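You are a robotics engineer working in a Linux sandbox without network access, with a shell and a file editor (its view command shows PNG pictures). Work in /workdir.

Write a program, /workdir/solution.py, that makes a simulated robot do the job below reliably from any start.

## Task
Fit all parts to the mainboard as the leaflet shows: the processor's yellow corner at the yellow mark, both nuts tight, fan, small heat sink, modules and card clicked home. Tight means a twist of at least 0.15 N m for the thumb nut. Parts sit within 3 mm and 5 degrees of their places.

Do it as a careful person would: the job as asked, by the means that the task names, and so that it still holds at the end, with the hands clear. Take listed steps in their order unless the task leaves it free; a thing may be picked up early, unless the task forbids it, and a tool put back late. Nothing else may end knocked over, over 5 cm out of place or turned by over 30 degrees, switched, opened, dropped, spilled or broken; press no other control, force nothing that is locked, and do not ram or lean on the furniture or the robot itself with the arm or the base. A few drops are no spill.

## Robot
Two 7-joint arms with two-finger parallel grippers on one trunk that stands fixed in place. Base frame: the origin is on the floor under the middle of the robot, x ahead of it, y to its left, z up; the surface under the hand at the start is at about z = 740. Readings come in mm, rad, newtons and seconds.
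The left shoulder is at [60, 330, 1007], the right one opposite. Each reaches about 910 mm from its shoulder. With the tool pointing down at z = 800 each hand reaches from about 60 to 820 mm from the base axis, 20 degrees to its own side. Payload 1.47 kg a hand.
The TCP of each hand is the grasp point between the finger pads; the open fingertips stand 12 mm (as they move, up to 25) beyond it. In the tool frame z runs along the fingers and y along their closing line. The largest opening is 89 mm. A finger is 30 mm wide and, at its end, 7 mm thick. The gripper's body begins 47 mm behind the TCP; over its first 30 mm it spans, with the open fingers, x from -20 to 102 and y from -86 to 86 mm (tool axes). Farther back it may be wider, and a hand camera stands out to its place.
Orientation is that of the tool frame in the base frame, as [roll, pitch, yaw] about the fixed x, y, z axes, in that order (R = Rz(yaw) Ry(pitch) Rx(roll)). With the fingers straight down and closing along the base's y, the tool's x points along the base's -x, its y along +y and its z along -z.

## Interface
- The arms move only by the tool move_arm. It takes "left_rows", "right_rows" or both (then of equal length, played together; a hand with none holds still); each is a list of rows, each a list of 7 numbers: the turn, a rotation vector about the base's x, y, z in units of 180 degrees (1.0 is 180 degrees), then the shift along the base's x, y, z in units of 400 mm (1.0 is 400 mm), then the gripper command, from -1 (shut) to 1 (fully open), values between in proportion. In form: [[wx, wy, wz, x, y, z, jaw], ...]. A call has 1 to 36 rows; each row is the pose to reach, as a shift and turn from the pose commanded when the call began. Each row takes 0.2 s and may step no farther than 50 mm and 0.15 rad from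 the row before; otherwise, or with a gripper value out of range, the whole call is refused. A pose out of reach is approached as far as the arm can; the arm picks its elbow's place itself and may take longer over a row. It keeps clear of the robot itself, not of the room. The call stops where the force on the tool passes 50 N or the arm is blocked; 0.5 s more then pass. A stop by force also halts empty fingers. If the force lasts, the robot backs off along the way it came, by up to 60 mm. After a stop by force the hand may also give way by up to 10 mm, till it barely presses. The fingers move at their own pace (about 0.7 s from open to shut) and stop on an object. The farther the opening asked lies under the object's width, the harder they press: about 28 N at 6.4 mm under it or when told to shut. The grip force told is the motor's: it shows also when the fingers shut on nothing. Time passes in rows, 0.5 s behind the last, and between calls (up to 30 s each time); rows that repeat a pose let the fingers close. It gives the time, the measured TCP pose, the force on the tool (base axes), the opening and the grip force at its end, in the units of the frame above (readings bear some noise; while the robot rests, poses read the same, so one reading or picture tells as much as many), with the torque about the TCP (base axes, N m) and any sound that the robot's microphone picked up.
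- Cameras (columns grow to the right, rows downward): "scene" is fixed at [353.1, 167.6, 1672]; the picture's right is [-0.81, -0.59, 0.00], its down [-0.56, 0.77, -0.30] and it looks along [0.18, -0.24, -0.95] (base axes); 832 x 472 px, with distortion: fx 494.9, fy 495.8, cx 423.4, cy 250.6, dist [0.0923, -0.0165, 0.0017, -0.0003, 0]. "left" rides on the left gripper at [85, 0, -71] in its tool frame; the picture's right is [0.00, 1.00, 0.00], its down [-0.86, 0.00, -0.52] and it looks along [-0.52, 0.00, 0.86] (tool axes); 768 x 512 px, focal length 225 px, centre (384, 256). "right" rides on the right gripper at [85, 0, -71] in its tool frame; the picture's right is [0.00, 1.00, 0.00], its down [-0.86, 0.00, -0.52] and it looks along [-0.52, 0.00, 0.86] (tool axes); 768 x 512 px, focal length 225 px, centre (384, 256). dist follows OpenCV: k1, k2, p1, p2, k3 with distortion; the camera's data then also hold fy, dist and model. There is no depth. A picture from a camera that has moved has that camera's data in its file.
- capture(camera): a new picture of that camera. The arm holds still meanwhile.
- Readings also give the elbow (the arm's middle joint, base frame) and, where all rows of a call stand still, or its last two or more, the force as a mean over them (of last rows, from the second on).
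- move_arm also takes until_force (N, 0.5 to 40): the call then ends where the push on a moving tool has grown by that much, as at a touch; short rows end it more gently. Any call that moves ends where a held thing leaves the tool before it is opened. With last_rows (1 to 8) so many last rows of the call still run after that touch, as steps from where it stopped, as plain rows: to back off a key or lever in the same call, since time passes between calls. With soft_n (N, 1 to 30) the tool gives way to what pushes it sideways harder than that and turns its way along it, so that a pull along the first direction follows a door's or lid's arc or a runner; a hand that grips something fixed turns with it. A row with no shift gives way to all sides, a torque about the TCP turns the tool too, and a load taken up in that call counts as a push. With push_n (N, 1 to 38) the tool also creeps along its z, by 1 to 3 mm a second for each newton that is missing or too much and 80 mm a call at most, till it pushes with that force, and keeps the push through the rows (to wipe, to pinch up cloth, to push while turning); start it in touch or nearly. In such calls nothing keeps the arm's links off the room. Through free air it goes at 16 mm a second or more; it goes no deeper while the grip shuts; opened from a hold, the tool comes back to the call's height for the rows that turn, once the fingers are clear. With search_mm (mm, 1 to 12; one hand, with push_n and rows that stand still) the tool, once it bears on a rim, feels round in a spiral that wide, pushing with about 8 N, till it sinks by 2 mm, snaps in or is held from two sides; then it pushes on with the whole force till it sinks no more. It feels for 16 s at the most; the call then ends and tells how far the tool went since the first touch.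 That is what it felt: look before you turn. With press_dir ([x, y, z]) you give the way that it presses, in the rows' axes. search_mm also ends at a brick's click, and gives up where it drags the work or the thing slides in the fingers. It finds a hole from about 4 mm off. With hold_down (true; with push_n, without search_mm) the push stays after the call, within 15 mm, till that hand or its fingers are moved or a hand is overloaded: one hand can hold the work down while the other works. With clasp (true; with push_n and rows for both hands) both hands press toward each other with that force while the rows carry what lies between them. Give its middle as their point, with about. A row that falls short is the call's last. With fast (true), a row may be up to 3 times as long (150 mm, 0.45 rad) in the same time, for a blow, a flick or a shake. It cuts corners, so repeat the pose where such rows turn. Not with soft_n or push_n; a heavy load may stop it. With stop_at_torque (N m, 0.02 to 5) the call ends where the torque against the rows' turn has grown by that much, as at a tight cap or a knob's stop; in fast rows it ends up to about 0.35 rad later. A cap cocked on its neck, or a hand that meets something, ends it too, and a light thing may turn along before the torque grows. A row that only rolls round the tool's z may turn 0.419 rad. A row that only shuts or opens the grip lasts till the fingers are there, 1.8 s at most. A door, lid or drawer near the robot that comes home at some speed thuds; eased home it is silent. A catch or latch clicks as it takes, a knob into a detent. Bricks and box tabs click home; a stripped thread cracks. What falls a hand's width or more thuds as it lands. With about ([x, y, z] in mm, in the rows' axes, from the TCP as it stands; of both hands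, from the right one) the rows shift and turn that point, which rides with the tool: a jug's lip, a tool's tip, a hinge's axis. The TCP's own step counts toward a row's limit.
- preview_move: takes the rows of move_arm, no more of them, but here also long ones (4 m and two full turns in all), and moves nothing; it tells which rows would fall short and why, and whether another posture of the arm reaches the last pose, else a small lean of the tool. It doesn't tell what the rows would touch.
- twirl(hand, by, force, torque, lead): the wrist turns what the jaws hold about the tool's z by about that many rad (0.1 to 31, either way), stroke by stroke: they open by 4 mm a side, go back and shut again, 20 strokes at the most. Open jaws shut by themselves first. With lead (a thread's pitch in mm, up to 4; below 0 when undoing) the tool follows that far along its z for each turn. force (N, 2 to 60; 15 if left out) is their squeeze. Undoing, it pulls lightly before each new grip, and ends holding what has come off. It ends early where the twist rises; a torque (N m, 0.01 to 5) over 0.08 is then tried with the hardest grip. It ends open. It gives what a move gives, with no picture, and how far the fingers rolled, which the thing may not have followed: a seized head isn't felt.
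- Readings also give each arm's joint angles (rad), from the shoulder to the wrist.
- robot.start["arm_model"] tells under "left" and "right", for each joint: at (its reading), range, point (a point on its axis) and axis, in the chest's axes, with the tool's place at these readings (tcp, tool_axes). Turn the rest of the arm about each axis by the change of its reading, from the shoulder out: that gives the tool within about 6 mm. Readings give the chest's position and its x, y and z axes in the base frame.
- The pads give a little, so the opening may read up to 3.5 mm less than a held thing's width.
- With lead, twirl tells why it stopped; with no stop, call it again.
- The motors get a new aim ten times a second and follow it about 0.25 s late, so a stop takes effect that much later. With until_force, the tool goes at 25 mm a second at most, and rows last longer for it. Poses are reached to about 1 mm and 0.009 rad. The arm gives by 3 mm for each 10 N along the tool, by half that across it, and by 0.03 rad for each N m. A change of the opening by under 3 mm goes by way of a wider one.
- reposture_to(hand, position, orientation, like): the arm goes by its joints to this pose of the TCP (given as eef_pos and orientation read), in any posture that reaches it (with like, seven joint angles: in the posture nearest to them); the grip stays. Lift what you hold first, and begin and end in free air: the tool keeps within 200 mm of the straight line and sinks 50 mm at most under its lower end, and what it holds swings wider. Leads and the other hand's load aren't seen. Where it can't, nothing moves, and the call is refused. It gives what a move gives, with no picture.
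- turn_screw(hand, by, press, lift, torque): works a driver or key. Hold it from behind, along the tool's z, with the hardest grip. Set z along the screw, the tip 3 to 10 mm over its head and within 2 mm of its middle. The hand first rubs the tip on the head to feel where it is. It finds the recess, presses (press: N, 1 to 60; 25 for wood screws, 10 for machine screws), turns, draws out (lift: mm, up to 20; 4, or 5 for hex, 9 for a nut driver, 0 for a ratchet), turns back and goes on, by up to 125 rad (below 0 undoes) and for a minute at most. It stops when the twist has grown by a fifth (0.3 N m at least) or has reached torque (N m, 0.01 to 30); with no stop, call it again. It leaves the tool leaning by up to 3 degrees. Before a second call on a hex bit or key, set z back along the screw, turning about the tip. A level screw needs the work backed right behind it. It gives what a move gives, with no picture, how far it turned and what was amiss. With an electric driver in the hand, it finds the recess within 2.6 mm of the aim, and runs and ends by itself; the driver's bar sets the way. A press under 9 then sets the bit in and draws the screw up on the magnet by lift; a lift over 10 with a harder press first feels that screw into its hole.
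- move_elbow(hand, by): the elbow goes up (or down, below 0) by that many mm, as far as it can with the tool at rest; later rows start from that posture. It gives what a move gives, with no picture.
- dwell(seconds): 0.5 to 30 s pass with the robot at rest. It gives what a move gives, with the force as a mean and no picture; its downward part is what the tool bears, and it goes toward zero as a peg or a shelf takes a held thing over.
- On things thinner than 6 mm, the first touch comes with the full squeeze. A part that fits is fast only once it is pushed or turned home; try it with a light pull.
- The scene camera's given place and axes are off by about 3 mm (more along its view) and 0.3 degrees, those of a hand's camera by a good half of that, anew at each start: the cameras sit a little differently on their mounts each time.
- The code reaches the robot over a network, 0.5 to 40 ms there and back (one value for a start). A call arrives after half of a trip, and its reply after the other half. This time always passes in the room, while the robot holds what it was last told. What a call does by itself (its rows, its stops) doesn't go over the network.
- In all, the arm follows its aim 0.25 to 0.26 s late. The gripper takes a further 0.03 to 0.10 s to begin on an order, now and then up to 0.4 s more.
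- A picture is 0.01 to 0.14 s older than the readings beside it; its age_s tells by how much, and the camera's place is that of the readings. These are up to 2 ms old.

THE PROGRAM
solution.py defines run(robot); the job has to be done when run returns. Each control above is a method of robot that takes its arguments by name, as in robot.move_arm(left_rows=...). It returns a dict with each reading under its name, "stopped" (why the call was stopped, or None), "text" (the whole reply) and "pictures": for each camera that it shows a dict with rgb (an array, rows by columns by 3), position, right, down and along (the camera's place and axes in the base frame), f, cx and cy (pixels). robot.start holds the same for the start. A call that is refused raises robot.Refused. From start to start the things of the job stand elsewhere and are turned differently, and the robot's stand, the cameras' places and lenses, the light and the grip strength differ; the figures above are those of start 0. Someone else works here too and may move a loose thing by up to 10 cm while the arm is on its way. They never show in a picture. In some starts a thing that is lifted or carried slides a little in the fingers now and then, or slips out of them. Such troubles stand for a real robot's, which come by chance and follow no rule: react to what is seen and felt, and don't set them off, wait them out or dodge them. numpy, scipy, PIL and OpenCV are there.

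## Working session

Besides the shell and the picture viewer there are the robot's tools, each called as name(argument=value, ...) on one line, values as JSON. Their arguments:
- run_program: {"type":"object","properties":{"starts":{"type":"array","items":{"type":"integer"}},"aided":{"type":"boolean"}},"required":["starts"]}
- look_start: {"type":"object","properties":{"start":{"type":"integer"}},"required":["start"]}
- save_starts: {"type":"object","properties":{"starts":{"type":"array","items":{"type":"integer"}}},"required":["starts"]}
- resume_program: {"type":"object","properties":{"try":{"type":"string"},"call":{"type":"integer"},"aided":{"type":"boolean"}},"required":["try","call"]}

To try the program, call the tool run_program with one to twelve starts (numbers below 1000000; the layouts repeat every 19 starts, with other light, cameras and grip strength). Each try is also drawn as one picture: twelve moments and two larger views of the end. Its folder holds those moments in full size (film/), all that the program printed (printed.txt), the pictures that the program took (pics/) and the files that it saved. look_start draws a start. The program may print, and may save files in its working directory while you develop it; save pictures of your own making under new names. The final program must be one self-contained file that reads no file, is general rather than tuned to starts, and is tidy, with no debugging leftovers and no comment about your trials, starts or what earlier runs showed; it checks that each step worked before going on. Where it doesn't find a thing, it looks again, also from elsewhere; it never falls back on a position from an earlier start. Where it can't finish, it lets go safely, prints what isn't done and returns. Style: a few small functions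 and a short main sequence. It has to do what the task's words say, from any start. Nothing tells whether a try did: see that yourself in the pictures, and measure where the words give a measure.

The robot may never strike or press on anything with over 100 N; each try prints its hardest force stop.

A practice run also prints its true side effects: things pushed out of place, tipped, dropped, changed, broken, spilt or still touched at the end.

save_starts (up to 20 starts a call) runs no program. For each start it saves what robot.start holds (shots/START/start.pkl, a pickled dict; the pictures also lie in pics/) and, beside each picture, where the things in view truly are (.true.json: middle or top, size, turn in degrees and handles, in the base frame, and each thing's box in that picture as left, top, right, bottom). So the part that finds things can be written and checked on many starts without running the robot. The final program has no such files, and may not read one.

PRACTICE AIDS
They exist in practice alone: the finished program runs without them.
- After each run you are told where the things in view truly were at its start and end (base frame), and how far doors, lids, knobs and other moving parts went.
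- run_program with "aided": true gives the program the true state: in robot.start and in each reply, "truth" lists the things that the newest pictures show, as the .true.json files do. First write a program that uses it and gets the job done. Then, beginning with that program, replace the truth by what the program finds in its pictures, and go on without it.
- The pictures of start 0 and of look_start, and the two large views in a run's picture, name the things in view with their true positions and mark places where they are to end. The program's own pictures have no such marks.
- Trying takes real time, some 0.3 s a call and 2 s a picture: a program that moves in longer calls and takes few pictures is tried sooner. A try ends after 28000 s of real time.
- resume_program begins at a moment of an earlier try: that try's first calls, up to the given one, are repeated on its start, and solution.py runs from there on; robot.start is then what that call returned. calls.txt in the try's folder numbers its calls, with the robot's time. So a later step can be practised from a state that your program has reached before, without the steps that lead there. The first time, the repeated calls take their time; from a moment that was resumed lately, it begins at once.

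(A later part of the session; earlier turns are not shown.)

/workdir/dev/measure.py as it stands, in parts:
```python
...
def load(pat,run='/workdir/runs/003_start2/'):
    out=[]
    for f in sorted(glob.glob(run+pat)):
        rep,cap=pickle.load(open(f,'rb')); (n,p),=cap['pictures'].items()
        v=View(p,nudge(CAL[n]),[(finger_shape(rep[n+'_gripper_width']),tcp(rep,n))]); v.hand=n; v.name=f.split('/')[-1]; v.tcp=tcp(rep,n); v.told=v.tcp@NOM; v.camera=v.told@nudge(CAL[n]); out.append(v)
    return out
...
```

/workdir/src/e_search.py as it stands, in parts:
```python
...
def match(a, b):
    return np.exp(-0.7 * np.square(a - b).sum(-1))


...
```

run_program(starts=[0,1,2,3,4,6,8,9,10,13,16,17], aided=true)

```text
start 0: the program ran to its end; ended at 316 s after 164 calls; force stops 0; side effects: none; picture: runs/010_start0/film.png
truly, at the start (base frame, mm): mainboard middle [491.0, -30.0, 762.0], turned 9.0 degrees; processor middle [435.0, -230.0, 761.0], turned -73.0 degrees; large heat sink middle [653.0, -185.0, 755.0], turned -75.0 degrees; clock cell middle [484.0, -213.0, 758.0], turned -73.0 degrees; thumb nut middle [443.0, -284.0, 764.0], turned -73.0 degrees; thumb nut middle [487.0, -271.0, 764.0], turned -73.0 degrees; processor fan middle [725.0, 149.0, 747.0], turned -12.0 degrees; small heat sink middle [664.0, 62.0, 749.0], turned 154.0 degrees; flash module middle [536.0, -225.0, 767.0], turned -73.0 degrees; video card middle [485.0, 115.0, 777.0], turned -3.0 degrees; memory module middle [489.0, 188.0, 764.0], turned -3.0 degrees; memory module middle [487.0, 153.0, 764.0], turned -3.0 degrees; card holder middle [487.0, 154.0, 749.0], turned -93.0 degrees; large red button middle [508.0, 410.0, 755.0], turned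 -90.0 degrees; parts holder middle [484.0, -240.0, 751.0], turned -73.0 degrees; large green button middle [568.0, 410.0, 755.0], turned -90.0 degrees
truly, at the end (base frame, mm): mainboard middle [491.0, -30.0, 762.0], turned 9.0 degrees; large heat sink middle [488.0, -12.0, 782.0], turned -171.0 degrees; clock cell middle [483.0, -212.0, 758.0], turned -73.0 degrees; thumb nut middle [430.0, -55.0, 767.0], turned -110.0 degrees; thumb nut middle [537.0, -4.0, 794.0], turned -67.0 degrees; processor fan middle [725.0, 149.0, 747.0], turned -12.0 degrees; small heat sink middle [664.0, 62.0, 749.0], turned 154.0 degrees; flash module middle [535.0, -224.0, 767.0], turned -73.0 degrees; video card middle [485.0, 115.0, 777.0], turned -3.0 degrees; memory module middle [489.0, 188.0, 764.0], turned -3.0 degrees; memory module middle [487.0, 153.0, 764.0], turned -3.0 degrees; blue lead middle [468.0, -373.0, 742.0]; parts holder middle [483.0, -239.0, 751.0], turned -73.0 degrees; large red button middle [508.0, 410.0, 755.0], turned -90.0 degrees; large blue button middle [508.0, 470.0, 755.0], turned -90.0 degrees; large green button middle [568.0, 410.0, 755.0], turned -90.0 degrees
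Stopped, because row 1 steps farther than a row can; nothing moved. Not done: second thumb nut, fan, small heat sink, flash module, clock cell, video card, first memory module, second memory module

start 1: the program ran to its end; ended at 792 s after 610 calls; force stops 0; side effects: none; picture: runs/010_start1/film.png
truly, at the start (base frame, mm): mainboard middle [541.0, -25.0, 762.0], turned -87.0 degrees; processor middle [442.0, -175.0, 761.0], turned -111.0 degrees; large heat sink middle [664.0, -225.0, 755.0], turned -6.0 degrees; clock cell middle [491.0, -192.0, 758.0], turned -111.0 degrees; thumb nut middle [415.0, -223.0, 764.0], turned -111.0 degrees; thumb nut middle [457.0, -239.0, 764.0], turned -111.0 degrees; processor fan middle [665.0, 201.0, 747.0], turned -135.0 degrees; small heat sink middle [748.0, 7.0, 749.0], turned 121.0 degrees; flash module middle [524.0, -233.0, 767.0], turned -111.0 degrees; video card middle [526.0, 109.0, 777.0], turned 5.0 degrees; memory module middle [519.0, 181.0, 764.0], turned 5.0 degrees; memory module middle [522.0, 146.0, 764.0], turned 5.0 degrees; parts holder middle [474.0, -214.0, 751.0], turned -111.0 degrees; blue plug middle [590.0, -334.0, 746.0], turned -90.0 degrees; blue lead middle [467.0, -373.0, 742.0]; card holder middle [522.0, 147.0, 749.0], turned -85.0 degrees
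truly, at the end (base frame, mm): mainboard middle [541.0, -24.0, 762.0], turned -87.0 degrees; large heat sink middle [559.0, -22.0, 782.0], turned 94.0 degrees; clock cell middle [491.0, -192.0, 758.0], turned -111.0 degrees; thumb nut middle [556.0, 27.0, 789.0], turned 62.0 degrees; thumb nut middle [561.0, -73.0, 790.0], turned 134.0 degrees; processor fan middle [559.0, -22.0, 799.0], turned -177.0 degrees; small heat sink middle [522.0, 41.0, 766.0], turned -177.0 degrees; flash module middle [602.0, -89.0, 776.0], turned -87.0 degrees; video card middle [526.0, 109.0, 777.0], turned 5.0 degrees; memory module middle [519.0, 181.0, 764.0], turned 5.0 degrees; memory module middle [522.0, 146.0, 764.0], turned 5.0 degrees; blue lead middle [467.0, -373.0, 742.0]; large red button middle [508.0, 410.0, 755.0], turned -90.0 degrees; parts holder middle [474.0, -213.0, 751.0], turned -111.0 degrees; large blue button middle [508.0, 470.0, 755.0], turned -90.0 degrees; large green button middle [568.0, 410.0, 755.0], turned -90.0 degrees
Stopped, because the right arm was stopped on its way. Not done: clock cell, video card, first memory module, second memory module

start 2: the program ran to its end; ended at 740 s after 519 calls; force stops 0; side effects: none; picture: runs/010_start2/film.png
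truly, at the start (base frame, mm): mainboard middle [565.0, -25.0, 762.0], turned -95.0 degrees; processor middle [424.0, -167.0, 761.0], turned -95.0 degrees; large heat sink middle [636.0, -233.0, 755.0], turned -84.0 degrees; clock cell middle [476.0, -170.0, 758.0], turned -95.0 degrees; thumb nut middle [411.0, -220.0, 764.0], turned -95.0 degrees; thumb nut middle [457.0, -224.0, 764.0], turned -95.0 degrees; processor fan middle [717.0, 125.0, 747.0], turned -82.0 degrees; small heat sink middle [637.0, 175.0, 749.0], turned 163.0 degrees; flash module middle [519.0, -199.0, 767.0], turned -95.0 degrees; video card middle [509.0, 103.0, 777.0], turned 0.0 degrees; memory module middle [510.0, 176.0, 764.0], turned 0.0 degrees; memory module middle [510.0, 141.0, 764.0], turned 0.0 degrees; parts holder middle [465.0, -195.0, 751.0], turned -95.0 degrees; card holder middle [510.0, 141.0, 749.0], turned -90.0 degrees; large red button middle [508.0, 410.0, 755.0], turned -90.0 degrees; large green button middle [568.0, 410.0, 755.0], turned -90.0 degrees
truly, at the end (base frame, mm): mainboard middle [565.0, -25.0, 762.0], turned -95.0 degrees; large heat sink middle [582.0, -27.0, 782.0], turned -95.0 degrees; clock cell middle [628.0, 37.0, 766.0], turned -95.0 degrees; thumb nut middle [587.0, 23.0, 789.0], turned -117.0 degrees; thumb nut middle [578.0, -77.0, 790.0], turned 180.0 degrees; processor fan middle [582.0, -27.0, 800.0], turned -95.0 degrees; small heat sink middle [556.0, 42.0, 766.0], turned 85.0 degrees; flash module middle [616.0, -98.0, 777.0], turned -95.0 degrees; video card middle [634.0, -31.0, 786.0], turned -95.0 degrees; memory module middle [498.0, -19.0, 773.0], turned -95.0 degrees; memory module middle [522.0, -21.0, 774.0],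 turned -95.0 degrees; blue lead middle [468.0, -373.0, 742.0]; large red button middle [508.0, 410.0, 755.0], turned -90.0 degrees; parts holder middle [465.0, -194.0, 751.0], turned -95.0 degrees; large blue button middle [508.0, 470.0, 755.0], turned -90.0 degrees; large green button middle [568.0, 410.0, 755.0], turned -90.0 degrees

start 3: the program ran to its end; ended at 112 s after 45 calls; force stops 0; side effects: none; picture: runs/010_start3/film.png
truly, at the start (base frame, mm): mainboard middle [622.0, -76.0, 762.0], turned -96.0 degrees; processor middle [482.0, -233.0, 761.0], turned -113.0 degrees; large heat sink middle [754.0, -252.0, 755.0], turned 47.0 degrees; clock cell middle [530.0, -252.0, 758.0], turned -113.0 degrees; thumb nut middle [453.0, -280.0, 764.0], turned -113.0 degrees; thumb nut middle [495.0, -298.0, 764.0], turned -113.0 degrees; processor fan middle [692.0, 77.0, 747.0], turned -149.0 degrees; small heat sink middle [770.0, 16.0, 749.0], turned 117.0 degrees; flash module middle [562.0, -294.0, 767.0], turned -113.0 degrees; video card middle [529.0, 61.0, 777.0], turned -8.0 degrees; memory module middle [539.0, 133.0, 764.0], turned -8.0 degrees; memory module middle [534.0, 99.0, 764.0], turned -8.0 degrees; card holder middle [534.0, 99.0, 749.0], turned -98.0 degrees; parts holder middle [513.0, -273.0, 751.0], turned -113.0 degrees; large red button middle [558.0, 360.0, 755.0], turned -90.0 degrees; blue lead middle [518.0, -423.0, 742.0]
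truly, at the end (base frame, mm): mainboard middle [622.0, -76.0, 762.0], turned -96.0 degrees; processor middle [481.0, -233.0, 761.0], turned -114.0 degrees; large heat sink middle [754.0, -252.0, 755.0], turned 47.0 degrees; clock cell middle [530.0, -252.0, 758.0], turned -113.0 degrees; thumb nut middle [453.0, -280.0, 764.0], turned -113.0 degrees; thumb nut middle [495.0, -298.0, 764.0], turned -113.0 degrees; processor fan middle [692.0, 77.0, 747.0], turned -149.0 degrees; small heat sink middle [770.0, 16.0, 749.0], turned 117.0 degrees; flash module middle [562.0, -294.0, 767.0], turned -113.0 degrees; video card middle [529.0, 61.0, 777.0], turned -8.0 degrees; memory module middle [539.0, 133.0, 764.0], turned -8.0 degrees; memory module middle [534.0, 99.0, 764.0], turned -8.0 degrees; parts holder middle [513.0, -273.0, 751.0], turned -113.0 degrees; large red button middle [558.0, 360.0, 755.0], turned -90.0 degrees; blue lead middle [518.0, -423.0, 742.0]; large blue button middle [558.0, 420.0, 755.0], turned -90.0 degrees
Stopped, because the right arm was stopped on its way. Not done: processor, large heat sink, first thumb nut, second thumb nut, fan, small heat sink, flash module, clock cell, video card, first memory module, second memory module

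start 4: the program ran to its end; ended at 806 s after 584 calls; force stops 0; side effects: none; picture: runs/010_start4/film.png
truly, at the start (base frame, mm): mainboard middle [544.0, 19.0, 762.0], turned -80.0 degrees; processor middle [448.0, -136.0, 761.0], turned -91.0 degrees; large heat sink middle [680.0, -174.0, 755.0], turned 3.0 degrees; clock cell middle [500.0, -135.0, 758.0], turned -91.0 degrees; thumb nut middle [439.0, -190.0, 764.0], turned -91.0 degrees; thumb nut middle [485.0, -191.0, 764.0], turned -91.0 degrees; processor fan middle [627.0, 181.0, 747.0], turned -25.0 degrees; small heat sink middle [721.0, 148.0, 749.0], turned -57.0 degrees; flash module middle [546.0, -163.0, 767.0], turned -91.0 degrees; video card middle [476.0, 162.0, 777.0], turned -4.0 degrees; memory module middle [481.0, 235.0, 764.0], turned -4.0 degrees; memory module middle [479.0, 200.0, 764.0], turned -4.0 degrees; parts holder middle [492.0, -161.0, 751.0], turned -91.0 degrees; blue lead middle [468.0, -323.0, 742.0]; blue plug middle [591.0, -284.0, 746.0], turned -90.0 degrees; card holder middle [479.0, 200.0, 749.0], turned -94.0 degrees
truly, at the end (base frame, mm): mainboard middle [544.0, 19.0, 762.0], turned -80.0 degrees; large heat sink middle [561.0, 23.0, 782.0], turned 100.0 degrees; clock cell middle [589.0, 97.0, 767.0], turned -80.0 degrees; thumb nut middle [552.0, 71.0, 789.0], turned 5.0 degrees; thumb nut middle [571.0, -27.0, 790.0], turned 141.0 degrees; processor fan middle [561.0, 23.0, 799.0], turned -80.0 degrees; small heat sink middle [517.0, 81.0, 766.0], turned 10.0 degrees; flash module middle [613.0, -38.0, 776.0], turned -80.0 degrees; video card middle [612.0, 32.0, 786.0], turned -79.0 degrees; memory module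 middle [478.0, 7.0, 774.0], turned -80.0 degrees; memory module middle [502.0, 11.0, 774.0], turned -79.0 degrees; blue lead middle [468.0, -323.0, 742.0]; red lead middle [467.0, -437.0, 742.0]; card holder middle [479.0, 201.0, 749.0], turned -94.0 degrees; parts holder middle [492.0, -161.0, 751.0], turned -92.0 degrees; blue plug middle [591.0, -362.0, 746.0], turned -90.0 degrees

start 6: the program ran to its end; ended at 1079 s after 821 calls; force stops 0; side effects: mb small is still touched; picture: runs/010_start6/film.png
truly, at the start (base frame, mm): mainboard middle [600.0, -29.0, 762.0], turned -86.0 degrees; processor middle [421.0, -209.0, 761.0], turned -80.0 degrees; large heat sink middle [659.0, -221.0, 755.0], turned -137.0 degrees; clock cell middle [471.0, -198.0, 758.0], turned -80.0 degrees; thumb nut middle [422.0, -264.0, 764.0], turned -80.0 degrees; thumb nut middle [467.0, -256.0, 764.0], turned -80.0 degrees; processor fan middle [734.0, 161.0, 747.0], turned 95.0 degrees; small heat sink middle [741.0, 25.0, 749.0], turned 78.0 degrees; flash module middle [521.0, -216.0, 767.0], turned -80.0 degrees; video card middle [484.0, 118.0, 777.0], turned -3.0 degrees; memory module middle [488.0, 190.0, 764.0], turned -3.0 degrees; memory module middle [486.0, 155.0, 764.0], turned -3.0 degrees; blue plug middle [591.0, -334.0, 746.0], turned -90.0 degrees; parts holder middle [468.0, -225.0, 751.0], turned -80.0 degrees; card holder middle [486.0, 156.0, 749.0], turned -93.0 degrees; blue lead middle [468.0, -373.0, 742.0]
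truly, at the end (base frame, mm): mainboard middle [600.0, -29.0, 762.0], turned -86.0 degrees; large heat sink middle [617.0, -27.0, 782.0], turned -86.0 degrees; clock cell middle [472.0, -198.0, 758.0], turned -80.0 degrees; thumb nut middle [615.0, 22.0, 789.0], turned 1.0 degrees; thumb nut middle [621.0, -77.0, 790.0], turned -177.0 degrees; processor fan middle [617.0, -27.0, 799.0], turned 95.0 degrees; small heat sink middle [402.0, 320.0, 936.0], turned 122.0 degrees; flash module middle [522.0, -216.0, 767.0], turned -80.0 degrees; video card middle [484.0, 118.0, 777.0], turned -3.0 degrees; memory module middle [488.0, 190.0, 764.0], turned -3.0 degrees; memory module middle [486.0, 155.0, 764.0], turned -3.0 degrees; blue lead middle [468.0, -373.0, 742.0]; parts holder middle [469.0, -225.0, 751.0], turned -80.0 degrees; large red button middle [508.0, 410.0, 755.0], turned -90.0 degrees; red lead middle [467.0, -487.0, 742.0]; large blue button middle [508.0, 470.0, 755.0], turned -90.0 degrees
Stopped, because the small heat sink does not go in. Not done: small heat sink, flash module, clock cell, video card, first memory module, second memory module

start 8: the program ran to its end; ended at 823 s after 614 calls; force stops 0; side effects: none; picture: runs/010_start8/film.png
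truly, at the start (base frame, mm): mainboard middle [662.0, 79.0, 762.0], turned -92.0 degrees; processor middle [539.0, -97.0, 761.0], turned -71.0 degrees; large heat sink middle [781.0, -75.0, 755.0], turned -163.0 degrees; clock cell middle [588.0, -78.0, 758.0], turned -71.0 degrees; thumb nut middle [549.0, -151.0, 764.0], turned -71.0 degrees; thumb nut middle [592.0, -136.0, 764.0], turned -71.0 degrees; processor fan middle [788.0, 231.0, 747.0], turned -162.0 degrees; small heat sink middle [723.0, 213.0, 749.0], turned 179.0 degrees; flash module middle [640.0, -88.0, 767.0], turned -71.0 degrees; video card middle [597.0, 218.0, 777.0], turned -8.0 degrees; memory module middle [607.0, 290.0, 764.0], turned -8.0 degrees; memory module middle [602.0, 256.0, 764.0], turned -8.0 degrees; parts holder middle [588.0, -106.0, 751.0], turned -71.0 degrees; card holder middle [602.0, 256.0, 749.0], turned -98.0 degrees; blue lead middle [567.0, -273.0, 742.0]; blue plug middle [690.0, -234.0, 746.0], turned -90.0 degrees
truly, at the end (base frame, mm): mainboard middle [662.0, 79.0, 762.0], turned -92.0 degrees; large heat sink middle [679.0, 80.0, 782.0], turned -93.0 degrees; clock cell middle [722.0, 145.0, 767.0], turned -92.0 degrees; thumb nut middle [682.0, 129.0, 789.0], turned -22.0 degrees; thumb nut middle [677.0, 29.0, 790.0], turned 153.0 degrees; processor fan middle [679.0, 80.0, 799.0], turned 87.0 degrees; small heat sink middle [649.0, 146.0, 766.0], turned 178.0 degrees; flash module middle [716.0, 9.0, 776.0], turned -92.0 degrees; video card middle [731.0, 77.0, 787.0], turned -92.0 degrees; memory module middle [595.0, 82.0, 774.0], turned -92.0 degrees; memory module middle [619.0, 81.0, 774.0], turned -92.0 degrees; blue lead middle [567.0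, -273.0, 742.0]; red lead middle [567.0, -388.0, 742.0]; card holder middle [602.0, 256.0, 749.0], turned -98.0 degrees; large red button middle [608.0, 510.0, 755.0], turned -90.0 degrees; blue plug middle [690.0, -312.0, 746.0], turned -90.0 degrees

start 9: the program ran to its end; ended at 702 s after 531 calls; force stops 0; side effects: mb fan is still touched; picture: runs/010_start9/film.png
truly, at the start (base frame, mm): mainboard middle [624.0, 24.0, 762.0], turned -92.0 degrees; processor middle [504.0, -170.0, 761.0], turned -97.0 degrees; large heat sink middle [711.0, -166.0, 755.0], turned 38.0 degrees; clock cell middle [556.0, -174.0, 758.0], turned -97.0 degrees; thumb nut middle [489.0, -223.0, 764.0], turned -97.0 degrees; thumb nut middle [535.0, -228.0, 764.0], turned -97.0 degrees; processor fan middle [744.0, 211.0, 747.0], turned 102.0 degrees; small heat sink middle [791.0, -11.0, 749.0], turned 158.0 degrees; flash module middle [598.0, -205.0, 767.0], turned -97.0 degrees; video card middle [613.0, 175.0, 777.0], turned -1.0 degrees; memory module middle [614.0, 248.0, 764.0], turned -1.0 degrees; memory module middle [614.0, 213.0, 764.0], turned -1.0 degrees; parts holder middle [545.0, -199.0, 751.0], turned -97.0 degrees; blue lead middle [518.0, -323.0, 742.0]; card holder middle [614.0, 214.0, 749.0], turned -91.0 degrees; blue plug middle [641.0, -284.0, 746.0], turned -90.0 degrees
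truly, at the end (base frame, mm): mainboard middle [624.0, 24.0, 762.0], turned -92.0 degrees; large heat sink middle [641.0, 24.0, 782.0], turned 88.0 degrees; clock cell middle [556.0, -175.0, 758.0], turned -97.0 degrees; thumb nut middle [643.0, 73.0, 789.0], turned 27.0 degrees; thumb nut middle [640.0, -27.0, 790.0], turned 115.0 degrees; processor fan middle [400.0, 320.0, 942.0], turned 115.0 degrees; small heat sink middle [791.0, -11.0, 749.0], turned 158.0 degrees; flash module middle [599.0, -206.0, 767.0], turned -97.0 degrees; video card middle [613.0, 175.0, 777.0], turned -1.0 degrees; memory module middle [614.0, 248.0, 764.0], turned -1.0 degrees; memory module middle [614.0, 213.0, 764.0], turned -1.0 degrees; blue lead middle [518.0, -323.0, 742.0]; red lead middle [517.0, -437.0, 742.0]; parts holder middle [545.0, -200.0, 751.0], turned -97.0 degrees; blue plug middle [641.0, -284.0, 746.0], turned -90.0 degrees; blue plug middle [641.0, -362.0, 746.0], turned -90.0 degrees
Stopped, because the fan does not go in. Not done: fan, small heat sink, flash module, clock cell, video card, first memory module, second memory module

start 10: the program ran to its end; ended at 802 s after 594 calls; force stops 0; side effects: none; picture: runs/010_start10/film.png
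truly, at the start (base frame, mm): mainboard middle [597.0, 58.0, 762.0], turned -86.0 degrees; processor middle [504.0, -94.0, 761.0], turned -84.0 degrees; large heat sink middle [756.0, 6.0, 755.0], turned 107.0 degrees; clock cell middle [556.0, -87.0, 758.0], turned -84.0 degrees; thumb nut middle [502.0, -149.0, 764.0], turned -84.0 degrees; thumb nut middle [548.0, -144.0, 764.0], turned -84.0 degrees; processor fan middle [771.0, 231.0, 747.0], turned 26.0 degrees; small heat sink middle [783.0, 167.0, 749.0], turned 2.0 degrees; flash module middle [604.0, -108.0, 767.0], turned -84.0 degrees; video card middle [601.0, 214.0, 777.0], turned -8.0 degrees; memory module middle [611.0, 286.0, 764.0], turned -8.0 degrees; memory module middle [606.0, 251.0, 764.0], turned -8.0 degrees; parts holder middle [551.0, -114.0, 751.0], turned -84.0 degrees; blue lead middle [518.0, -273.0, 742.0]; blue plug middle [641.0, -234.0, 746.0], turned -90.0 degrees; blue plug middle [641.0, -312.0, 746.0], turned -90.0 degrees
truly, at the end (base frame, mm): mainboard middle [596.0, 57.0, 762.0], turned -86.0 degrees; large heat sink middle [614.0, 59.0, 782.0], turned 94.0 degrees; clock cell middle [649.0, 130.0, 766.0], turned -86.0 degrees; thumb nut middle [611.0, 109.0, 789.0], turned 8.0 degrees; thumb nut middle [618.0, 9.0, 790.0], turned 107.0 degrees; processor fan middle [614.0, 60.0, 799.0], turned 4.0 degrees; small heat sink middle [577.0, 122.0, 766.0], turned 4.0 degrees; flash module middle [659.0, -6.0, 776.0], turned -86.0 degrees; video card middle [665.0, 63.0, 787.0], turned -86.0 degrees; memory module middle [529.0, 52.0, 773.0], turned -86.0 degrees; memory module middle [553.0, 54.0, 773.0], turned -86.0 degrees; blue lead middle [518.0, -273.0,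 742.0]; red lead middle [517.0, -387.0, 742.0]; card holder middle [606.0, 255.0, 749.0], turned -98.0 degrees; blue plug middle [641.0, -312.0, 746.0], turned -90.0 degrees; red plug middle [641.0, -348.0, 746.0], turned -90.0 degrees

start 13: the program ran to its end; ended at 762 s after 596 calls; force stops 0; side effects: mb small is still touched; picture: runs/010_start13/film.png
truly, at the start (base frame, mm): mainboard middle [550.0, -37.0, 762.0], turned -94.0 degrees; processor middle [499.0, -203.0, 761.0], turned -82.0 degrees; large heat sink middle [712.0, -212.0, 755.0], turned 175.0 degrees; clock cell middle [550.0, -194.0, 758.0], turned -82.0 degrees; thumb nut middle [498.0, -257.0, 764.0], turned -82.0 degrees; thumb nut middle [544.0, -251.0, 764.0], turned -82.0 degrees; processor fan middle [730.0, 156.0, 747.0], turned 87.0 degrees; small heat sink middle [605.0, 147.0, 749.0], turned -134.0 degrees; flash module middle [599.0, -213.0, 767.0], turned -82.0 degrees; video card middle [465.0, 106.0, 777.0], turned 5.0 degrees; memory module middle [460.0, 179.0, 764.0], turned 5.0 degrees; memory module middle [462.0, 144.0, 764.0], turned 5.0 degrees; parts holder middle [546.0, -221.0, 751.0], turned -82.0 degrees; blue plug middle [591.0, -334.0, 746.0], turned -90.0 degrees; blue lead middle [468.0, -373.0, 742.0]; card holder middle [462.0, 144.0, 749.0], turned -85.0 degrees
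truly, at the end (base frame, mm): mainboard middle [550.0, -37.0, 762.0], turned -93.0 degrees; large heat sink middle [568.0, -38.0, 782.0], turned -94.0 degrees; clock cell middle [550.0, -194.0, 758.0], turned -83.0 degrees; thumb nut middle [571.0, 12.0, 789.0], turned 0.0 degrees; thumb nut middle [565.0, -88.0, 790.0], turned 121.0 degrees; processor fan middle [568.0, -38.0, 799.0], turned 87.0 degrees; small heat sink middle [400.0, 319.0, 937.0], turned -153.0 degrees; flash module middle [599.0, -214.0, 767.0], turned -83.0 degrees; video card middle [465.0, 106.0, 777.0], turned 5.0 degrees; memory module middle [460.0, 179.0, 764.0], turned 5.0 degrees; memory module middle [462.0, 144.0, 764.0], turned 5.0 degrees; blue lead middle [468.0, -373.0, 742.0]; parts holder middle [546.0, -221.0, 751.0], turned -83.0 degrees; red lead middle [467.0, -487.0, 742.0]; blue plug middle [591.0, -334.0, 746.0], turned -90.0 degrees; card holder middle [462.0, 144.0, 749.0], turned -85.0 degrees
Stopped, because the small heat sink does not go in. Not done: small heat sink, flash module, clock cell, video card, first memory module, second memory module

start 16: the program ran to its end; ended at 60 s after 31 calls; force stops 0; side effects: none; picture: runs/010_start16/film.png
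truly, at the start (base frame, mm): mainboard middle [589.0, 20.0, 762.0], turned -95.0 degrees; processor middle [436.0, -131.0, 761.0], turned -104.0 degrees; large heat sink middle [672.0, -196.0, 755.0], turned 168.0 degrees; clock cell middle [487.0, -142.0, 758.0], turned -104.0 degrees; thumb nut middle [415.0, -181.0, 764.0], turned -104.0 degrees; thumb nut middle [460.0, -193.0, 764.0], turned -104.0 degrees; processor fan middle [682.0, 161.0, 747.0], turned 79.0 degrees; small heat sink middle [618.0, 186.0, 749.0], turned -164.0 degrees; flash module middle [525.0, -178.0, 767.0], turned -104.0 degrees; video card middle [484.0, 157.0, 777.0], turned 1.0 degrees; memory module middle [483.0, 230.0, 764.0], turned 1.0 degrees; memory module middle [483.0, 195.0, 764.0], turned 1.0 degrees; large green button middle [568.0, 460.0, 755.0], turned -90.0 degrees; large red button middle [508.0, 460.0, 755.0], turned -90.0 degrees; large white button middle [628.0, 460.0, 755.0], turned -90.0 degrees; large purple button middle [568.0, 520.0, 755.0], turned -90.0 degrees
truly, at the end (base frame, mm): mainboard middle [589.0, 20.0, 762.0], turned -95.0 degrees; processor middle [436.0, -131.0, 761.0], turned -104.0 degrees; large heat sink middle [672.0, -196.0, 755.0], turned 168.0 degrees; clock cell middle [487.0, -142.0, 758.0], turned -104.0 degrees; thumb nut middle [415.0, -181.0, 764.0], turned -104.0 degrees; thumb nut middle [460.0, -193.0, 764.0], turned -104.0 degrees; processor fan middle [682.0, 161.0, 747.0], turned 79.0 degrees; small heat sink middle [618.0, 186.0, 749.0], turned -164.0 degrees; flash module middle [525.0, -178.0, 767.0], turned -104.0 degrees; video card middle [484.0, 157.0, 777.0], turned 1.0 degrees; memory module middle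 [483.0, 230.0, 764.0], turned 1.0 degrees; memory module middle [483.0, 195.0, 764.0], turned 1.0 degrees; blue lead middle [467.0, -323.0, 742.0]; red lead middle [467.0, -438.0, 742.0]; card holder middle [483.0, 195.0, 749.0], turned -89.0 degrees; large red button middle [508.0, 460.0, 755.0], turned -90.0 degrees
Stopped, because row 1 steps farther than a row can; nothing moved. Not done: processor, large heat sink, first thumb nut, second thumb nut, fan, small heat sink, flash module, clock cell, video card, first memory module, second memory module

start 17: the program ran to its end; ended at 109 s after 39 calls; force stops 0; side effects: none; picture: runs/010_start17/film.png
truly, at the start (base frame, mm): mainboard middle [690.0, -32.0, 762.0], turned -91.0 degrees; processor middle [504.0, -207.0, 761.0], turned -90.0 degrees; large heat sink middle [810.0, -224.0, 755.0], turned 10.0 degrees; clock cell middle [556.0, -205.0, 758.0], turned -90.0 degrees; thumb nut middle [496.0, -261.0, 764.0], turned -90.0 degrees; thumb nut middle [542.0, -261.0, 764.0], turned -90.0 degrees; processor fan middle [744.0, 121.0, 747.0], turned -160.0 degrees; small heat sink middle [831.0, 13.0, 749.0], turned -109.0 degrees; flash module middle [602.0, -231.0, 767.0], turned -90.0 degrees; video card middle [556.0, 100.0, 777.0], turned -6.0 degrees; memory module middle [563.0, 172.0, 764.0], turned -6.0 degrees; memory module middle [559.0, 138.0, 764.0], turned -6.0 degrees; card holder middle [559.0, 138.0, 749.0], turned -96.0 degrees; parts holder middle [548.0, -231.0, 751.0], turned -90.0 degrees; large red button middle [608.0, 410.0, 755.0], turned -90.0 degrees; large green button middle [668.0, 410.0, 755.0], turned -90.0 degrees
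truly, at the end (base frame, mm): mainboard middle [690.0, -32.0, 762.0], turned -91.0 degrees; processor middle [504.0, -207.0, 761.0], turned -90.0 degrees; large heat sink middle [810.0, -224.0, 755.0], turned 10.0 degrees; clock cell middle [556.0, -205.0, 758.0], turned -90.0 degrees; thumb nut middle [496.0, -261.0, 764.0], turned -90.0 degrees; thumb nut middle [542.0, -261.0, 764.0], turned -90.0 degrees; processor fan middle [744.0, 121.0, 747.0], turned -160.0 degrees; small heat sink middle [831.0, 13.0, 749.0], turned -109.0 degrees; flash module middle [602.0, -231.0, 767.0], turned -90.0 degrees; video card middle [556.0, 100.0, 777.0], turned -6.0 degrees; memory module middle [563.0, 172.0, 764.0], turned -6.0 degrees; memory module middle [559.0, 138.0, 764.0], turned -6.0 degrees; parts holder middle [548.0, -231.0, 751.0], turned -90.0 degrees; blue lead middle [568.0, -373.0, 742.0]; large red button middle [608.0, 410.0, 755.0], turned -90.0 degrees; red lead middle [567.0, -487.0, 742.0]
Stopped, because row 1 steps farther than a row can; nothing moved. Not done: processor, large heat sink, first thumb nut, second thumb nut, fan, small heat sink, flash module, clock cell, video card, first memory module, second memory module
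```

```bash
cd /workdir; cat > dev/res.sh <<'E'
#!/bin/bash
# usage: res.sh RUN [starts]
r=$1; shift
for d in $(ls -dv /workdir/runs/${r}_start*); do s=${d##*start}; if [ $# -gt 0 ] && [[ ! " $* " =~ " $s " ]]; then continue; fi
echo -n "[$s] "; grep -h 'RESULT' $d/log.txt | sed -E 's/ *RESULT //; s/first /1/; s/second /2/; s/thumb nut/nut/; s/ heat sink//; s/memory module/mem/; s/ module//; s/processor/cpu/; s/clock //; s/video //' | python3 -c "
import sys,re
o=[]
for l in sys.stdin:
    l=l.strip(); m=re.match(r'insert (\S+) \[(.*)\] (\w+)',l)
    if m:
        e=[float(x) for x in m[2].split()]; ok=m[3]=='True' or (m[1] in('cpu','large','1nut','2nut','cell') and e[2]<1.5 and abs(e[0])+abs(e[1])<3)
        if not ok: o.append(f'{m[1]}({e[0]:.1f},{e[1]:.1f},{e[2]:.1f})')
        else: o.append(m[1][:2])
    elif l.startswith('screw'): o.append('T' if 'True' in l else 't')
    elif l.startswith('press_down'): o.append('pd'+l.split()[-1])
    else: o.append('<'+l[:60]+'>')
print(' '.join(o))"; done
E
chmod +x dev/res.sh; dev/res.sh 010
```

```text
[0] cp pd-0.6 la 1n <lost the 2nut slipped out of the fingers> <stopped row 1 steps farther than a row can; nothing moved>
[1] cp pd-0.5 la 1n 2n t T T T fan(-0.5,2.8,-0.0) fan(-0.3,2.6,1.1) fa sm fl <lost the cell slipped out of the fingers> <stopped the right arm was stopped on its way>
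[2] cp pd-0.4 la <unconfirmed large> 1n 2n t T T T fa sm fl ce ca 1m 2m
[3] <lost the cpu slipped out of the fingers> <stopped the right arm was stopped on its way>
[4] cp pd-0.4 la 1n 2n t T T T fan(-1.3,2.6,-1.4) fa sm fl ce ca 1m 2m
[6] cp pd-0.7 la 1n 2n t T T T fa <lost the small slipped out of the fingers> <lost the fingers missed the small> small(-0.0,0.2,-0.6) small(-0.1,0.2,-0.6) small(0.2,-0.1,-0.6) small(0.2,0.2,-0.4) small(0.4,0.2,-0.8) small(0.4,0.3,-0.4) <stopped the small does not go in>
[8] cp pd-0.4 la 1n 2n t T T T fa sm fl ce ca 1m 2m
[9] cp pd-0.5 la <unconfirmed large> 1n 2n t T T T fan(-1.3,2.2,-0.6) fan(0.5,-0.6,4.2) fan(-1.5,2.9,-0.6) fan(-2.9,0.8,4.1) fan(-1.3,2.5,0.8) fan(-1.3,2.9,-0.6) <stopped the fan does not go in>
[10] cp pd-0.7 la 1n 2n t T T T fa sm fl cell(1.6,2.4,9.6) ce ca 1m 2m
[13] cp pd-0.8 la <unconfirmed large> 1n 2n t T T T fa small(-1.6,0.4,-1.1) small(-0.9,0.5,-0.8) small(-1.4,0.4,-1.1) small(-1.3,0.4,-1.1) small(-1.0,0.3,-0.9) small(-1.2,0.5,-1.0) <stopped the small does not go in>
[16] <stopped row 1 steps farther than a row can; nothing moved>
[17] <stopped row 1 steps farther than a row can; nothing moved>
```

```bash
cd /workdir; for s in 16 17 3; do echo "== $s"; grep -v judge runs/010_start$s/log.txt | tail -6 | cut -c1-230; done; echo == 1;  grep -v judge runs/010_start1/log.txt | tail -7 | cut -c1-230
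```

```text
== 16
  #22 look v005
  #24 55s l look_at n25  at [450.1 319.2 970. ] e [-138.1  298.6  100. ] [   0.4   -0.7 -149. ] f [ 0.  0. -0.] w 88.7 q7 -3.06 tw 120 st 380  
  #26 look v006
  #28 58s l look_at n38  at [449.2 318.7 969.9] e [-139.   298.1   99.9] [  0.2   0.7 121. ] f [0.5 0.1 0.1] w 88.7 q7 -3.06 tw 120 st 380  
  RESULT stopped row 1 steps farther than a row can; nothing moved
  #30 60s l park n8  at [447.8 317.7 971. ] e [47.8 -2.3 11. ] [  0.9  -0.1 -29.4] f [0.  0.2 0. ] w 88.7 q7 -3.06 tw 120 st 380  
== 17
  #31 88s l park n12  at [400.2 321.6 958.4] e [ 0.2  1.6 -1.6] [ 0.2 -0.  -0.1] f [ 0.2  0.  -0. ] w 88.9 q7 1.32 tw 60 st 331  
  #32 95s r look_at n33  at [449.5 -59.6 971.3] e [-0.5  0.4  1.3] [ 0.1 -0.2  0.1] f [-0.  -0.   0.2] w 88.9 q7 -1.88 tw -110 st 451  
  #34 look v009
  #36 105s r look_at n38  at [669.7 -59.4 969.9] e [-10.3   0.6  -0.1] [  0.3  -0.1 -10. ] f [-0.5  0.1  0.1] w 88.9 q7 2.32 tw 110 st 626  
  RESULT stopped row 1 steps farther than a row can; nothing moved
  #38 109s r park n13  at [ 402.1 -321.4  958.9] e [ 2.1 -1.4 -1.1] [-0.1  0.  -0.1] f [ 0. -0.  0.] w 88.9 q7 2.52 tw 90 st 333  
== 3
  #41 106s r pick n1  at [ 482.4 -233.2  781.3] e [ 0.3 -0.1  0.2] [-0.1  0.1  0.1] f [-0. -0.  0.] w 39.9 q7 1.20 tw 36 st 359  
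  #42 108s r pick n5  at [ 482.3 -233.   800.9] e [ 0.1  0.2 -0.3] [-0.  0.  0.] f [ 0.9  0.6 -0.7] w 0.0 q7 1.16 tw 36 st 360  
  RESULT lost the processor slipped out of the fingers
  #43 109s r look_at n21  at [ 482.7 -232.5  801.2] e [   0.9    0.4 -128.8] [ -0.   -0.3 116.2] f [-0.6  0.1 -0.5] w 0.0 q7 1.16 tw 36 st 361  stopped in row 1 (right hand): the held thing left the tool;
  RESULT stopped the right arm was stopped on its way
  #45 112s r park n8  at [ 398.5 -322.2  959.6] e [-1.5 -2.2 -0.4] [ 0.2  0.1 -0. ] f [ 0.1 -0.  -0.3] w 0.0 q7 1.18 tw 36 st 329  
== 1
  #605 785s r pick n8 {'until_force': 5} at [ 491.1 -191.3  781.6] e [ 0.2  1.1 -0.9] [ 0.   0.2 -0.1] f [-0.2 -0.1  0. ] w 14.1 q7 -1.13 tw -51 st 377  
  #606 786s r pick n1  at [ 491.5 -191.3  782.6] e [0.5 0.7 0.5] [ 0.   0.1 -0.1] f [-0.2 -0.1  1.5] w 3.2 q7 -1.13 tw -51 st 377  
  #607 787s r pick n5  at [ 491.7 -191.8  802.9] e [ 0.5 -0.1  0.6] [ 0.   0.2 -0.1] f [-0.3  0.1  0.2] w 0.1 q7 -1.08 tw -51 st 379  
  RESULT lost the clock cell slipped out of the fingers
  #608 788s r look_at n9  at [ 494.1 -193.2  814. ] e [   2.7   -0.4 -116. ] [-0.6  0.5 29.2] f [ 0.3 -0.7  1.7] w 0.1 q7 -1.06 tw -51 st 380  stopped in row 2 (right hand): the held thing left the tool;
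  RESULT stopped the right arm was stopped on its way
  #610 792s r park n9  at [ 397.3 -318.6  957.1] e [-2.7  1.4 -2.9] [ 0.5 -0.5 -0.6] f [ 0.2  0.  -0.1] w 0.1 q7 -0.59 tw -51 st 331  
```

```bash
cd /workdir; head -32 runs/010_start16/log.txt | cut -c1-170 | grep -v 'edges 0.[012]'; echo; head -32 runs/010_start17/log.txt | cut -c1-170 | grep  'large\|small\|fan'; python3 - <<'E'
import pickle
for st in range(19):
    s=pickle.load(open(f'/workdir/shots/{st}/start.pkl','rb')); print(st,[round(x,1) for x in s['left_joint angles']],[round(x,1) for x in s['right_joint angles']],[round(x,1) for x in s['left_orientation']])
print(s['arm_model']['left']['range'])
E
```

```text
  #2 4s l park n17  at [449.  329.6 971.6] e [49.   9.6 11.6] [  0.1   0.1 -31.8] f [-0.1  0.2  0. ] w 88.7 q7 -3.06 tw 120 st 378  
  #3 8s r look_at n16  at [600.3 -84.3 969. ] e [ 0.3  0.7 -1. ] [-0.2 -0.2  0.2] f [ 0.3  0.2 -0.5] w 89.1 q7 -1.27 tw -70 st 558  
  #5 look v001
  #6 15s r look_at n29  at [ 599.6 -144.9  970.2] e [-0.4  0.1  0.2] [0.1 0.1 0. ] f [-0.  -0.2 -0.1] w 89.1 q7 1.65 tw 105 st 537  
  #8 look v002
  #10 20s r park n10  at [ 401.  -319.4  962.4] e [1.  0.6 2.4] [ 0.   0.1 -0. ] f [ 0.1 -0.  -0. ] w 89.1 q7 1.93 tw 90 st 333  
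  #12 22s l look_at n34  at [448.7 328.5 971.5] e [-151.3  243.5    1.5] [ -0.1   0.2 146. ] f [ 0.2 -0.2  0.1] w 88.7 q7 -3.06 tw 120 st 378  
  #14 look v003
  #16 25s l look_at n9  at [450.5 325.3 971.7] e [-149.5  180.3    1.7] [  0.6  -0.1 -33.5] f [ 0.2 -0.  -0.2] w 88.7 q7 -3.06 tw 120 st 382  
  #18 look v004
  judge mainboard [588.2  20.6 740. ] yaw -94.8 tilt [ 0. -0.] moved [-1.6  0.   0.   0.  -0.   1.2] edges 0.54 like 0.58
  judge parts holder [ 473.4 -164.9  740. ] yaw -104.1 tilt [-0.  0.] moved [ 0.3  2.5  0.  -0.   0.   0.9] edges 0.47 like 0.79
  judge card holder [482.9 191.6 740. ] yaw -88.8 tilt [0. 0.] moved [ 1.4 -0.1 -0.   0.   0.   1.2] edges 0.88 like 0.62
  judge card holder [482.4 237.9 740. ] yaw 89.8 tilt [-0.  0.] moved [11.9  0.6 -0.  -0.   0.  -0.2] edges 0.56 like 0.41
  judge large heat sink [ 674.  -196.6  740. ] yaw 168.1 tilt [-0. -0.] moved [ 4.6 -2.5  0.  -0.  -0.   0.1] edges 0.71 like 0.63
  judge fan [683.1 157.7 740. ] yaw 76.8 tilt [0. 0.] moved [-0.9 -2.9 -0.   0.   0.  16.8] edges 0.80 like 0.65
  judge fan [ 423.7 -170.8  740. ] yaw 53.6 tilt [0. 0.] moved [ 8.3 -1.8 -0.   0.   0.   3.6] edges 0.30 like 0.62
  judge small heat sink [617.7 182.9 740. ] yaw 23.3 tilt [-0. -0.] moved [-0.8 -0.8  0.  -0.  -0.  -6.7] edges 0.57 like 0.52
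  judge small heat sink [ 578.  -356.9  740. ] yaw 38.5 tilt [-0. -0.] moved [ 0.6  2.2 -0.  -0.  -0.  -1.5] edges 0.34 like 0.29
  #20 52s l look_at n12  at [450.4 320.7 970. ] e [-137.8  300.1  100. ] [  0.6  -0.2 -59.5] f [0.1 0.1 0.2] w 88.7 q7 -3.06 tw 120 st 381  
  #22 look v005
  #24 55s l look_at n25  at [450.1 319.2 970. ] e [-138.1  298.6  100. ] [   0.4   -0.7 -149. ] f [ 0.  0. -0.] w 88.7 q7 -3.06 tw 120 st 380  
  #26 look v006

  judge large heat sink [ 807.5 -222.5  740. ] yaw 9.8 tilt [-0.  0.] moved [-2.7 -1.2  0.  -0.   0.   2.8] edges 0.73 like 0.78
  judge large heat sink [ 822.9 -212.   740. ] yaw 131.0 tilt [ 0. -0.] moved [-4.6 -9.3  0.   0.  -0.  -2. ] edges 0.21 like 0.59
  judge large heat sink [ 833.8 -219.8  740. ] yaw 63.2 tilt [ 0. -0.] moved [-3.  -4.7  0.   0.  -0.   0.2] edges 0.14 like 0.59
  judge fan [745.1 124.  740. ] yaw 20.1 tilt [-0. -0.] moved [ 2.1  2.4 -0.  -0.  -0.   0.1] edges 0.65 like 0.73
  judge fan [ 600.4 -205.8  740. ] yaw 89.8 tilt [-0. -0.] moved [-0.3  2.6  0.  -0.  -0.   9.8] edges 0.32 like 0.66
  judge fan [ 603.8 -234.3  740. ] yaw 83.4 tilt [ 0. -0.] moved [-1.2 -1.  -0.   0.  -0.   3.4] edges 0.04 like 0.67
  judge small heat sink [830.8  13.4 740. ] yaw -7.4 tilt [0. 0.] moved [ 5.8  3.4 -0.   0.   0.  -7.4] edges 0.36 like 0.57
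  judge small heat sink [ 678.9 -324.3  740. ] yaw 38.2 tilt [-0. -0.] moved [-0.5  2.7 -0.  -0.  -0.  -1.8] edges 0.13 like 0.16
  judge small heat sink [ 681.4 -403.6  740. ] yaw 29.3 tilt [0. 0.] moved [ 5.8 -2.9  0.   0.   0.  -0.7] edges 0.31 like 0.36
0 [1.7, -0.4, -1.3, 2.0, -0.4, 1.2, -2.5] [1.4, -0.6, -0.8, 2.1, -0.4, 1.4, -2.4] [3.1, 0.0, -3.1]
1 [0.7, -0.4, -0.3, 2.1, -0.1, 1.4, -2.7] [0.7, -0.1, -0.2, 2.1, -0.0, 1.1, -2.6] [3.1, 0.0, -3.1]
2 [1.2, -0.4, -0.8, 2.1, -0.3, 1.4, -2.6] [1.5, -0.5, -0.9, 2.0, -0.3, 1.4, -2.4] [-3.1, 0.0, -3.1]
3 [0.7, -0.3, -0.3, 2.1, -0.1, 1.3, -2.7] [1.6, -0.8, -1.0, 2.0, -0.6, 1.6, -2.4] [3.1, 0.0, -3.1]
4 [0.6, -0.4, -0.3, 2.1, -0.1, 1.4, -2.7] [1.5, -0.3, -0.9, 2.1, -0.2, 1.2, -2.5] [3.1, 0.0, -3.1]
5 [0.7, -0.4, -0.3, 2.1, -0.1, 1.4, -2.7] [1.4, -0.5, -0.9, 2.2, -0.4, 1.3, -2.4] [-3.1, 0.0, -3.1]
6 [0.7, -0.3, -0.3, 2.2, -0.1, 1.2, -2.7] [-1.2, 0.5, 1.5, 1.9, -0.5, 1.3, -2.6] [-3.1, 0.0, 3.1]
7 [0.7, -0.3, -0.3, 2.2, -0.1, 1.3, -2.7] [1.3, -0.2, -1.1, 2.0, -0.2, 1.2, -2.8] [-3.1, 0.0, -3.1]
8 [0.7, -0.4, -0.3, 2.2, -0.1, 1.3, -2.7] [0.7, -0.1, -0.2, 2.0, -0.0, 1.3, -2.6] [-3.1, 0.0, -3.1]
9 [0.7, -0.3, -0.3, 2.2, -0.1, 1.2, -2.7] [1.4, -0.4, -0.9, 2.2, -0.4, 1.3, -2.4] [3.1, 0.0, 3.1]
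10 [1.1, -0.5, -0.8, 2.0, -0.4, 1.5, -2.7] [0.4, -0.0, 0.1, 2.0, 0.0, 1.2, -2.7] [-3.1, 0.0, -3.1]
11 [1.8, -0.5, -1.3, 2.0, -0.5, 1.3, -2.4] [1.4, -0.3, -1.1, 2.1, -0.3, 1.2, -2.8] [3.1, 0.0, 3.1]
12 [0.7, -0.2, -0.2, 2.0, -0.1, 1.3, -2.7] [1.8, -0.6, -1.2, 2.0, -0.6, 1.4, -2.4] [-3.1, 0.0, 3.1]
13 [0.7, -0.3, -0.2, 2.0, -0.1, 1.4, -2.7] [0.3, -0.0, 0.1, 2.0, 0.0, 1.1, -2.8] [-3.1, 0.0, 3.1]
14 [1.5, -0.6, -0.8, 2.1, -0.5, 1.5, -2.4] [0.5, -0.1, -0.0, 2.0, 0.0, 1.3, -2.6] [-3.1, 0.0, 3.1]
15 [1.3, -0.4, -0.9, 2.1, -0.3, 1.3, -2.6] [-1.1, 0.5, 1.7, 2.0, -0.5, 1.3, -2.4] [-3.1, 0.0, -3.1]
16 [1.8, -0.8, -1.4, 1.9, -0.8, 1.4, -2.6] [0.6, -0.1, -0.1, 1.9, -0.0, 1.3, -2.6] [-3.1, 0.0, -3.1]
17 [0.3, -0.0, 0.0, 2.0, 0.0, 1.1, -2.8] [1.4, -0.7, -0.8, 2.2, -0.5, 1.4, -2.4] [3.1, 0.0, -3.1]
18 [0.7, -0.2, -0.2, 2.1, -0.0, 1.2, -2.6] [1.5, -0.3, -0.9, 2.1, -0.3, 1.3, -2.5] [-3.1, 0.0, 3.1]
[[-3.05433, 3.05433], [-2.02458, 2.05949], [-3.05433, 3.05433], [-0.05236, 3.15905], [-3.05433, 3.05433], [-1.65806, 3.10669], [-3.05433, 3.05433]]
```

```bash
cd /workdir; awk '/===== fan/,0' runs/010_start9/log.txt | head -40 | cut -c1-190; grep -A3 'judge large' runs/010_start9/log.txt | grep -v '#' | tail -9 | cut -c1-190
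```

```text
  ===== fan
  plan fan 6.5 left (array([  0.,   0., -90.]), [(620, -68), (584, -64)])
  #292 488s l approach n21  at [747.3 213.6 809.6] e [ 1.   1.1 -0. ] [0.3 0.  0. ] f [ 0.2 -0.6  0.1] w 60.9 q7 -0.89 tw -68 st 622  
  #294 look v031
  judge fan [744.1 211.5 740. ] yaw 12.6 tilt [-0. -0.] moved [-2.4 -0.5 -0.  -0.  -0.   0.2] edges 0.99 like 0.76
      truth-est [-0.1 -0.5 -0.5] yaw 102.0 tilt 0
  #295 491s l pick n2  at [745.4 211.4 789.7] e [ 1.3 -0.1  0.1] [-0.1  0.1  0.2] f [0.4 0.4 0.3] w 60.9 q7 -0.88 tw -68 st 620  
  #296 493s l pick n8 {'until_force': 5} at [743.4 211.  764.7] e [-0.7 -0.5  0.1] [-0.1  0.1 -0.4] f [ 0.  -0.3  0.4] w 60.9 q7 -0.86 tw -67 st 618  
  #297 494s l pick n1  at [743.4 210.9 764.8] e [-0.4 -0.4  0.1] [-0.1  0.1 -0.2] f [-0.   0.1  0.2] w 50.1 q7 -0.86 tw -67 st 618  
  #298 496s l pick n5  at [743.5 211.  785.4] e [-0.1 -0.1  0.7] [-0.   0.2 -0.1] f [ 0.2  0.2 -0.2] w 50.1 q7 -0.87 tw -67 st 618  
  #299 499s l line_up n11  at [641.4  22.6 892.1] e [-0.3 -0.3  0.1] [0.2 0.  0.2] f [-0.  -0.4 -0.1] w 50.1 q7 -0.76 tw -64 st 595  
  #301 look v032
  judge fan [641.8  24.3 866.6] yaw -1.8 tilt [ 0.3 -0.2] moved [ 0.   1.  -0.7  0.3  0.  -0. ] edges 0.83 like 0.66
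  judge fan [641.7  24.2 866.7] yaw -1.8 tilt [ 0.  -0.2] moved [ 0.   0.9  3.4  0.   0.  -0. ] edges 0.81 like 0.66
     held truth-est [-0.8 -1.3  0.8] yaw 88.0 tilt 0
  judge mainboard [623.9  23.9 740. ] yaw -91.5 tilt [ 0. -0.] moved [-0.2  0.2  0.  -0.  -0.   0.1] edges 0.91 like 0.69
      truth-est [ 0.1  0.1 -0.5] yaw -92.0 tilt 0
  #302 502s l line_up n3  at [641.3  21.9 836.2] e [-0.5 -0.3  0.5] [ 0.2 -0.3  0.3] f [ 0.6  0.5 -0.7] w 50.1 q7 -0.73 tw -64 st 586  
  #304 look v033
  judge fan [641.5  23.6 810.7] yaw -1.7 tilt [ 1.  -0.2] moved [ 0.   0.5 -0.3  0.7  0.   0. ] edges 0.97 like 0.67
  judge fan [641.5  23.6 810.7] yaw -1.8 tilt [ 0.8 -0.2] moved [0.  0.5 3.6 0.5 0.  0. ] edges 0.97 like 0.67
     held truth-est [-0.5 -1.5  0.7] yaw 88.0 tilt 0
  judge mainboard [623.8  23.9 740. ] yaw -91.5 tilt [0. 0.] moved [ 0.  -0.1 -0.   0.   0.  -0. ] edges 0.92 like 0.67
      truth-est [ 0.2  0.1 -0.5] yaw -92.0 tilt 0
  #305 505s l insert n3 {'until_force': 4} at [641.3  22.  828.4] e [-0.3 -0.   0.4] [ 0.1  0.2 -0.1] f [-0.1 -0.1  0. ] w 50.1 q7 -0.73 tw -63 st 583  
  #306 506s l insert n9 {'until_force': 3} at [641.5  22.1 822.6] e [-0.1  0.1  5.6] [ 0.1  0.1 -0.2] f [0.4 0.2 1.2] w 50.1 q7 -0.73 tw -63 st 582  stopped in row 5 (left hand): the force o
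        rel [-0.1  0.   4.6 -0.1 -0.1  0.2]
  #307 507s l press n1  at [642.3  22.3 822.7] e [0.7 0.2 1.3] [-0.1  0.  -0. ] f [-0.6 -1.5  2.2] w 50.1 q7 -0.73 tw -63 st 583  
        rel [ 0.6  0.2  4.7 -0.1  0.   0.2]
  #308 508s l press n1  at [642.3  22.3 822.7] e [0.8 0.3 2. ] [ 0.  -0.1  0. ] f [0.6 0.8 3.4] w 50.1 q7 -0.73 tw -63 st 583  
        rel [ 0.7  0.3  4.7  0.  -0.1  0.2]
  #309 509s l press n1  at [642.2  22.3 822.6] e [0.7 0.3 2.3] [ 0.  -0.1  0. ] f [-0.7  1.4  7.3] w 50.1 q7 -0.73 tw -63 st 583  
        rel [ 0.6  0.3  4.6  0.  -0.1  0.2]
  #310 509s l press n1  at [642.3  22.2 822.6] e [0.8 0.1 2.6] [ 0. -0.  0.] f [-0.3  0.9  6.4] w 50.1 q7 -0.73 tw -63 st 583  
        rel [ 0.7  0.2  4.6  0.  -0.1  0.2]
  #311 510s l press n1  at [642.2  22.2 822.6] e [0.8 0.1 2.7] [ 0.  -0.1 -0.1] f [0.2 2.  8.8] w 50.1 q7 -0.73 tw -63 st 583  
        rel [ 0.6  0.2  4.6  0.2 -0.1  0.3]
  #312 511s l press n1  at [642.2  22.1 822.5] e [ 0.7 -0.   2.7] [ 0.  -0.1 -0. ] f [ 0.2  0.7 10. ] w 50.1 q7 -0.73 tw -63 st 583  
        rel [ 0.6  0.1  4.5  0.2 -0.1  0.3]
  #313 512s l press n1  at [642.2  22.1 822.6] e [ 0.7 -0.   2.9] [0.1 0.1 0. ] f [ 0.4  0.4 11.5] w 50.1 q7 -0.73 tw -63 st 583  
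  judge large heat sink [642.1  24.  789.3] yaw 88.3 tilt [0.  0.2] moved [ 1.7 -0.1  1.4  0.1  0.3 -0.1] edges 0.46 like 0.56
     held truth-est [ 0.  -0.2  3.3] yaw 88.0 tilt 0
  judge mainboard [623.4  24.3 740. ] yaw -91.8 tilt [-0.  0.] moved [-0.1  0.   0.   0.   0.   0. ] edges 0.84 like 0.62
      truth-est [ 0.6 -0.3 -0.5] yaw -92.0 tilt 0
--
  judge large heat sink [641.1  24.8 767.2] yaw 88.0 tilt [-0.1  0.3] moved [ 1.   0.4 -0.1 -0.1  0.3 -0.1] edges 0.42 like 0.67
      truth-est [-0.5  0.2  1.9] yaw 88.0 tilt 0
  RESULT unconfirmed large heat sink
  ===== first thumb nut
```

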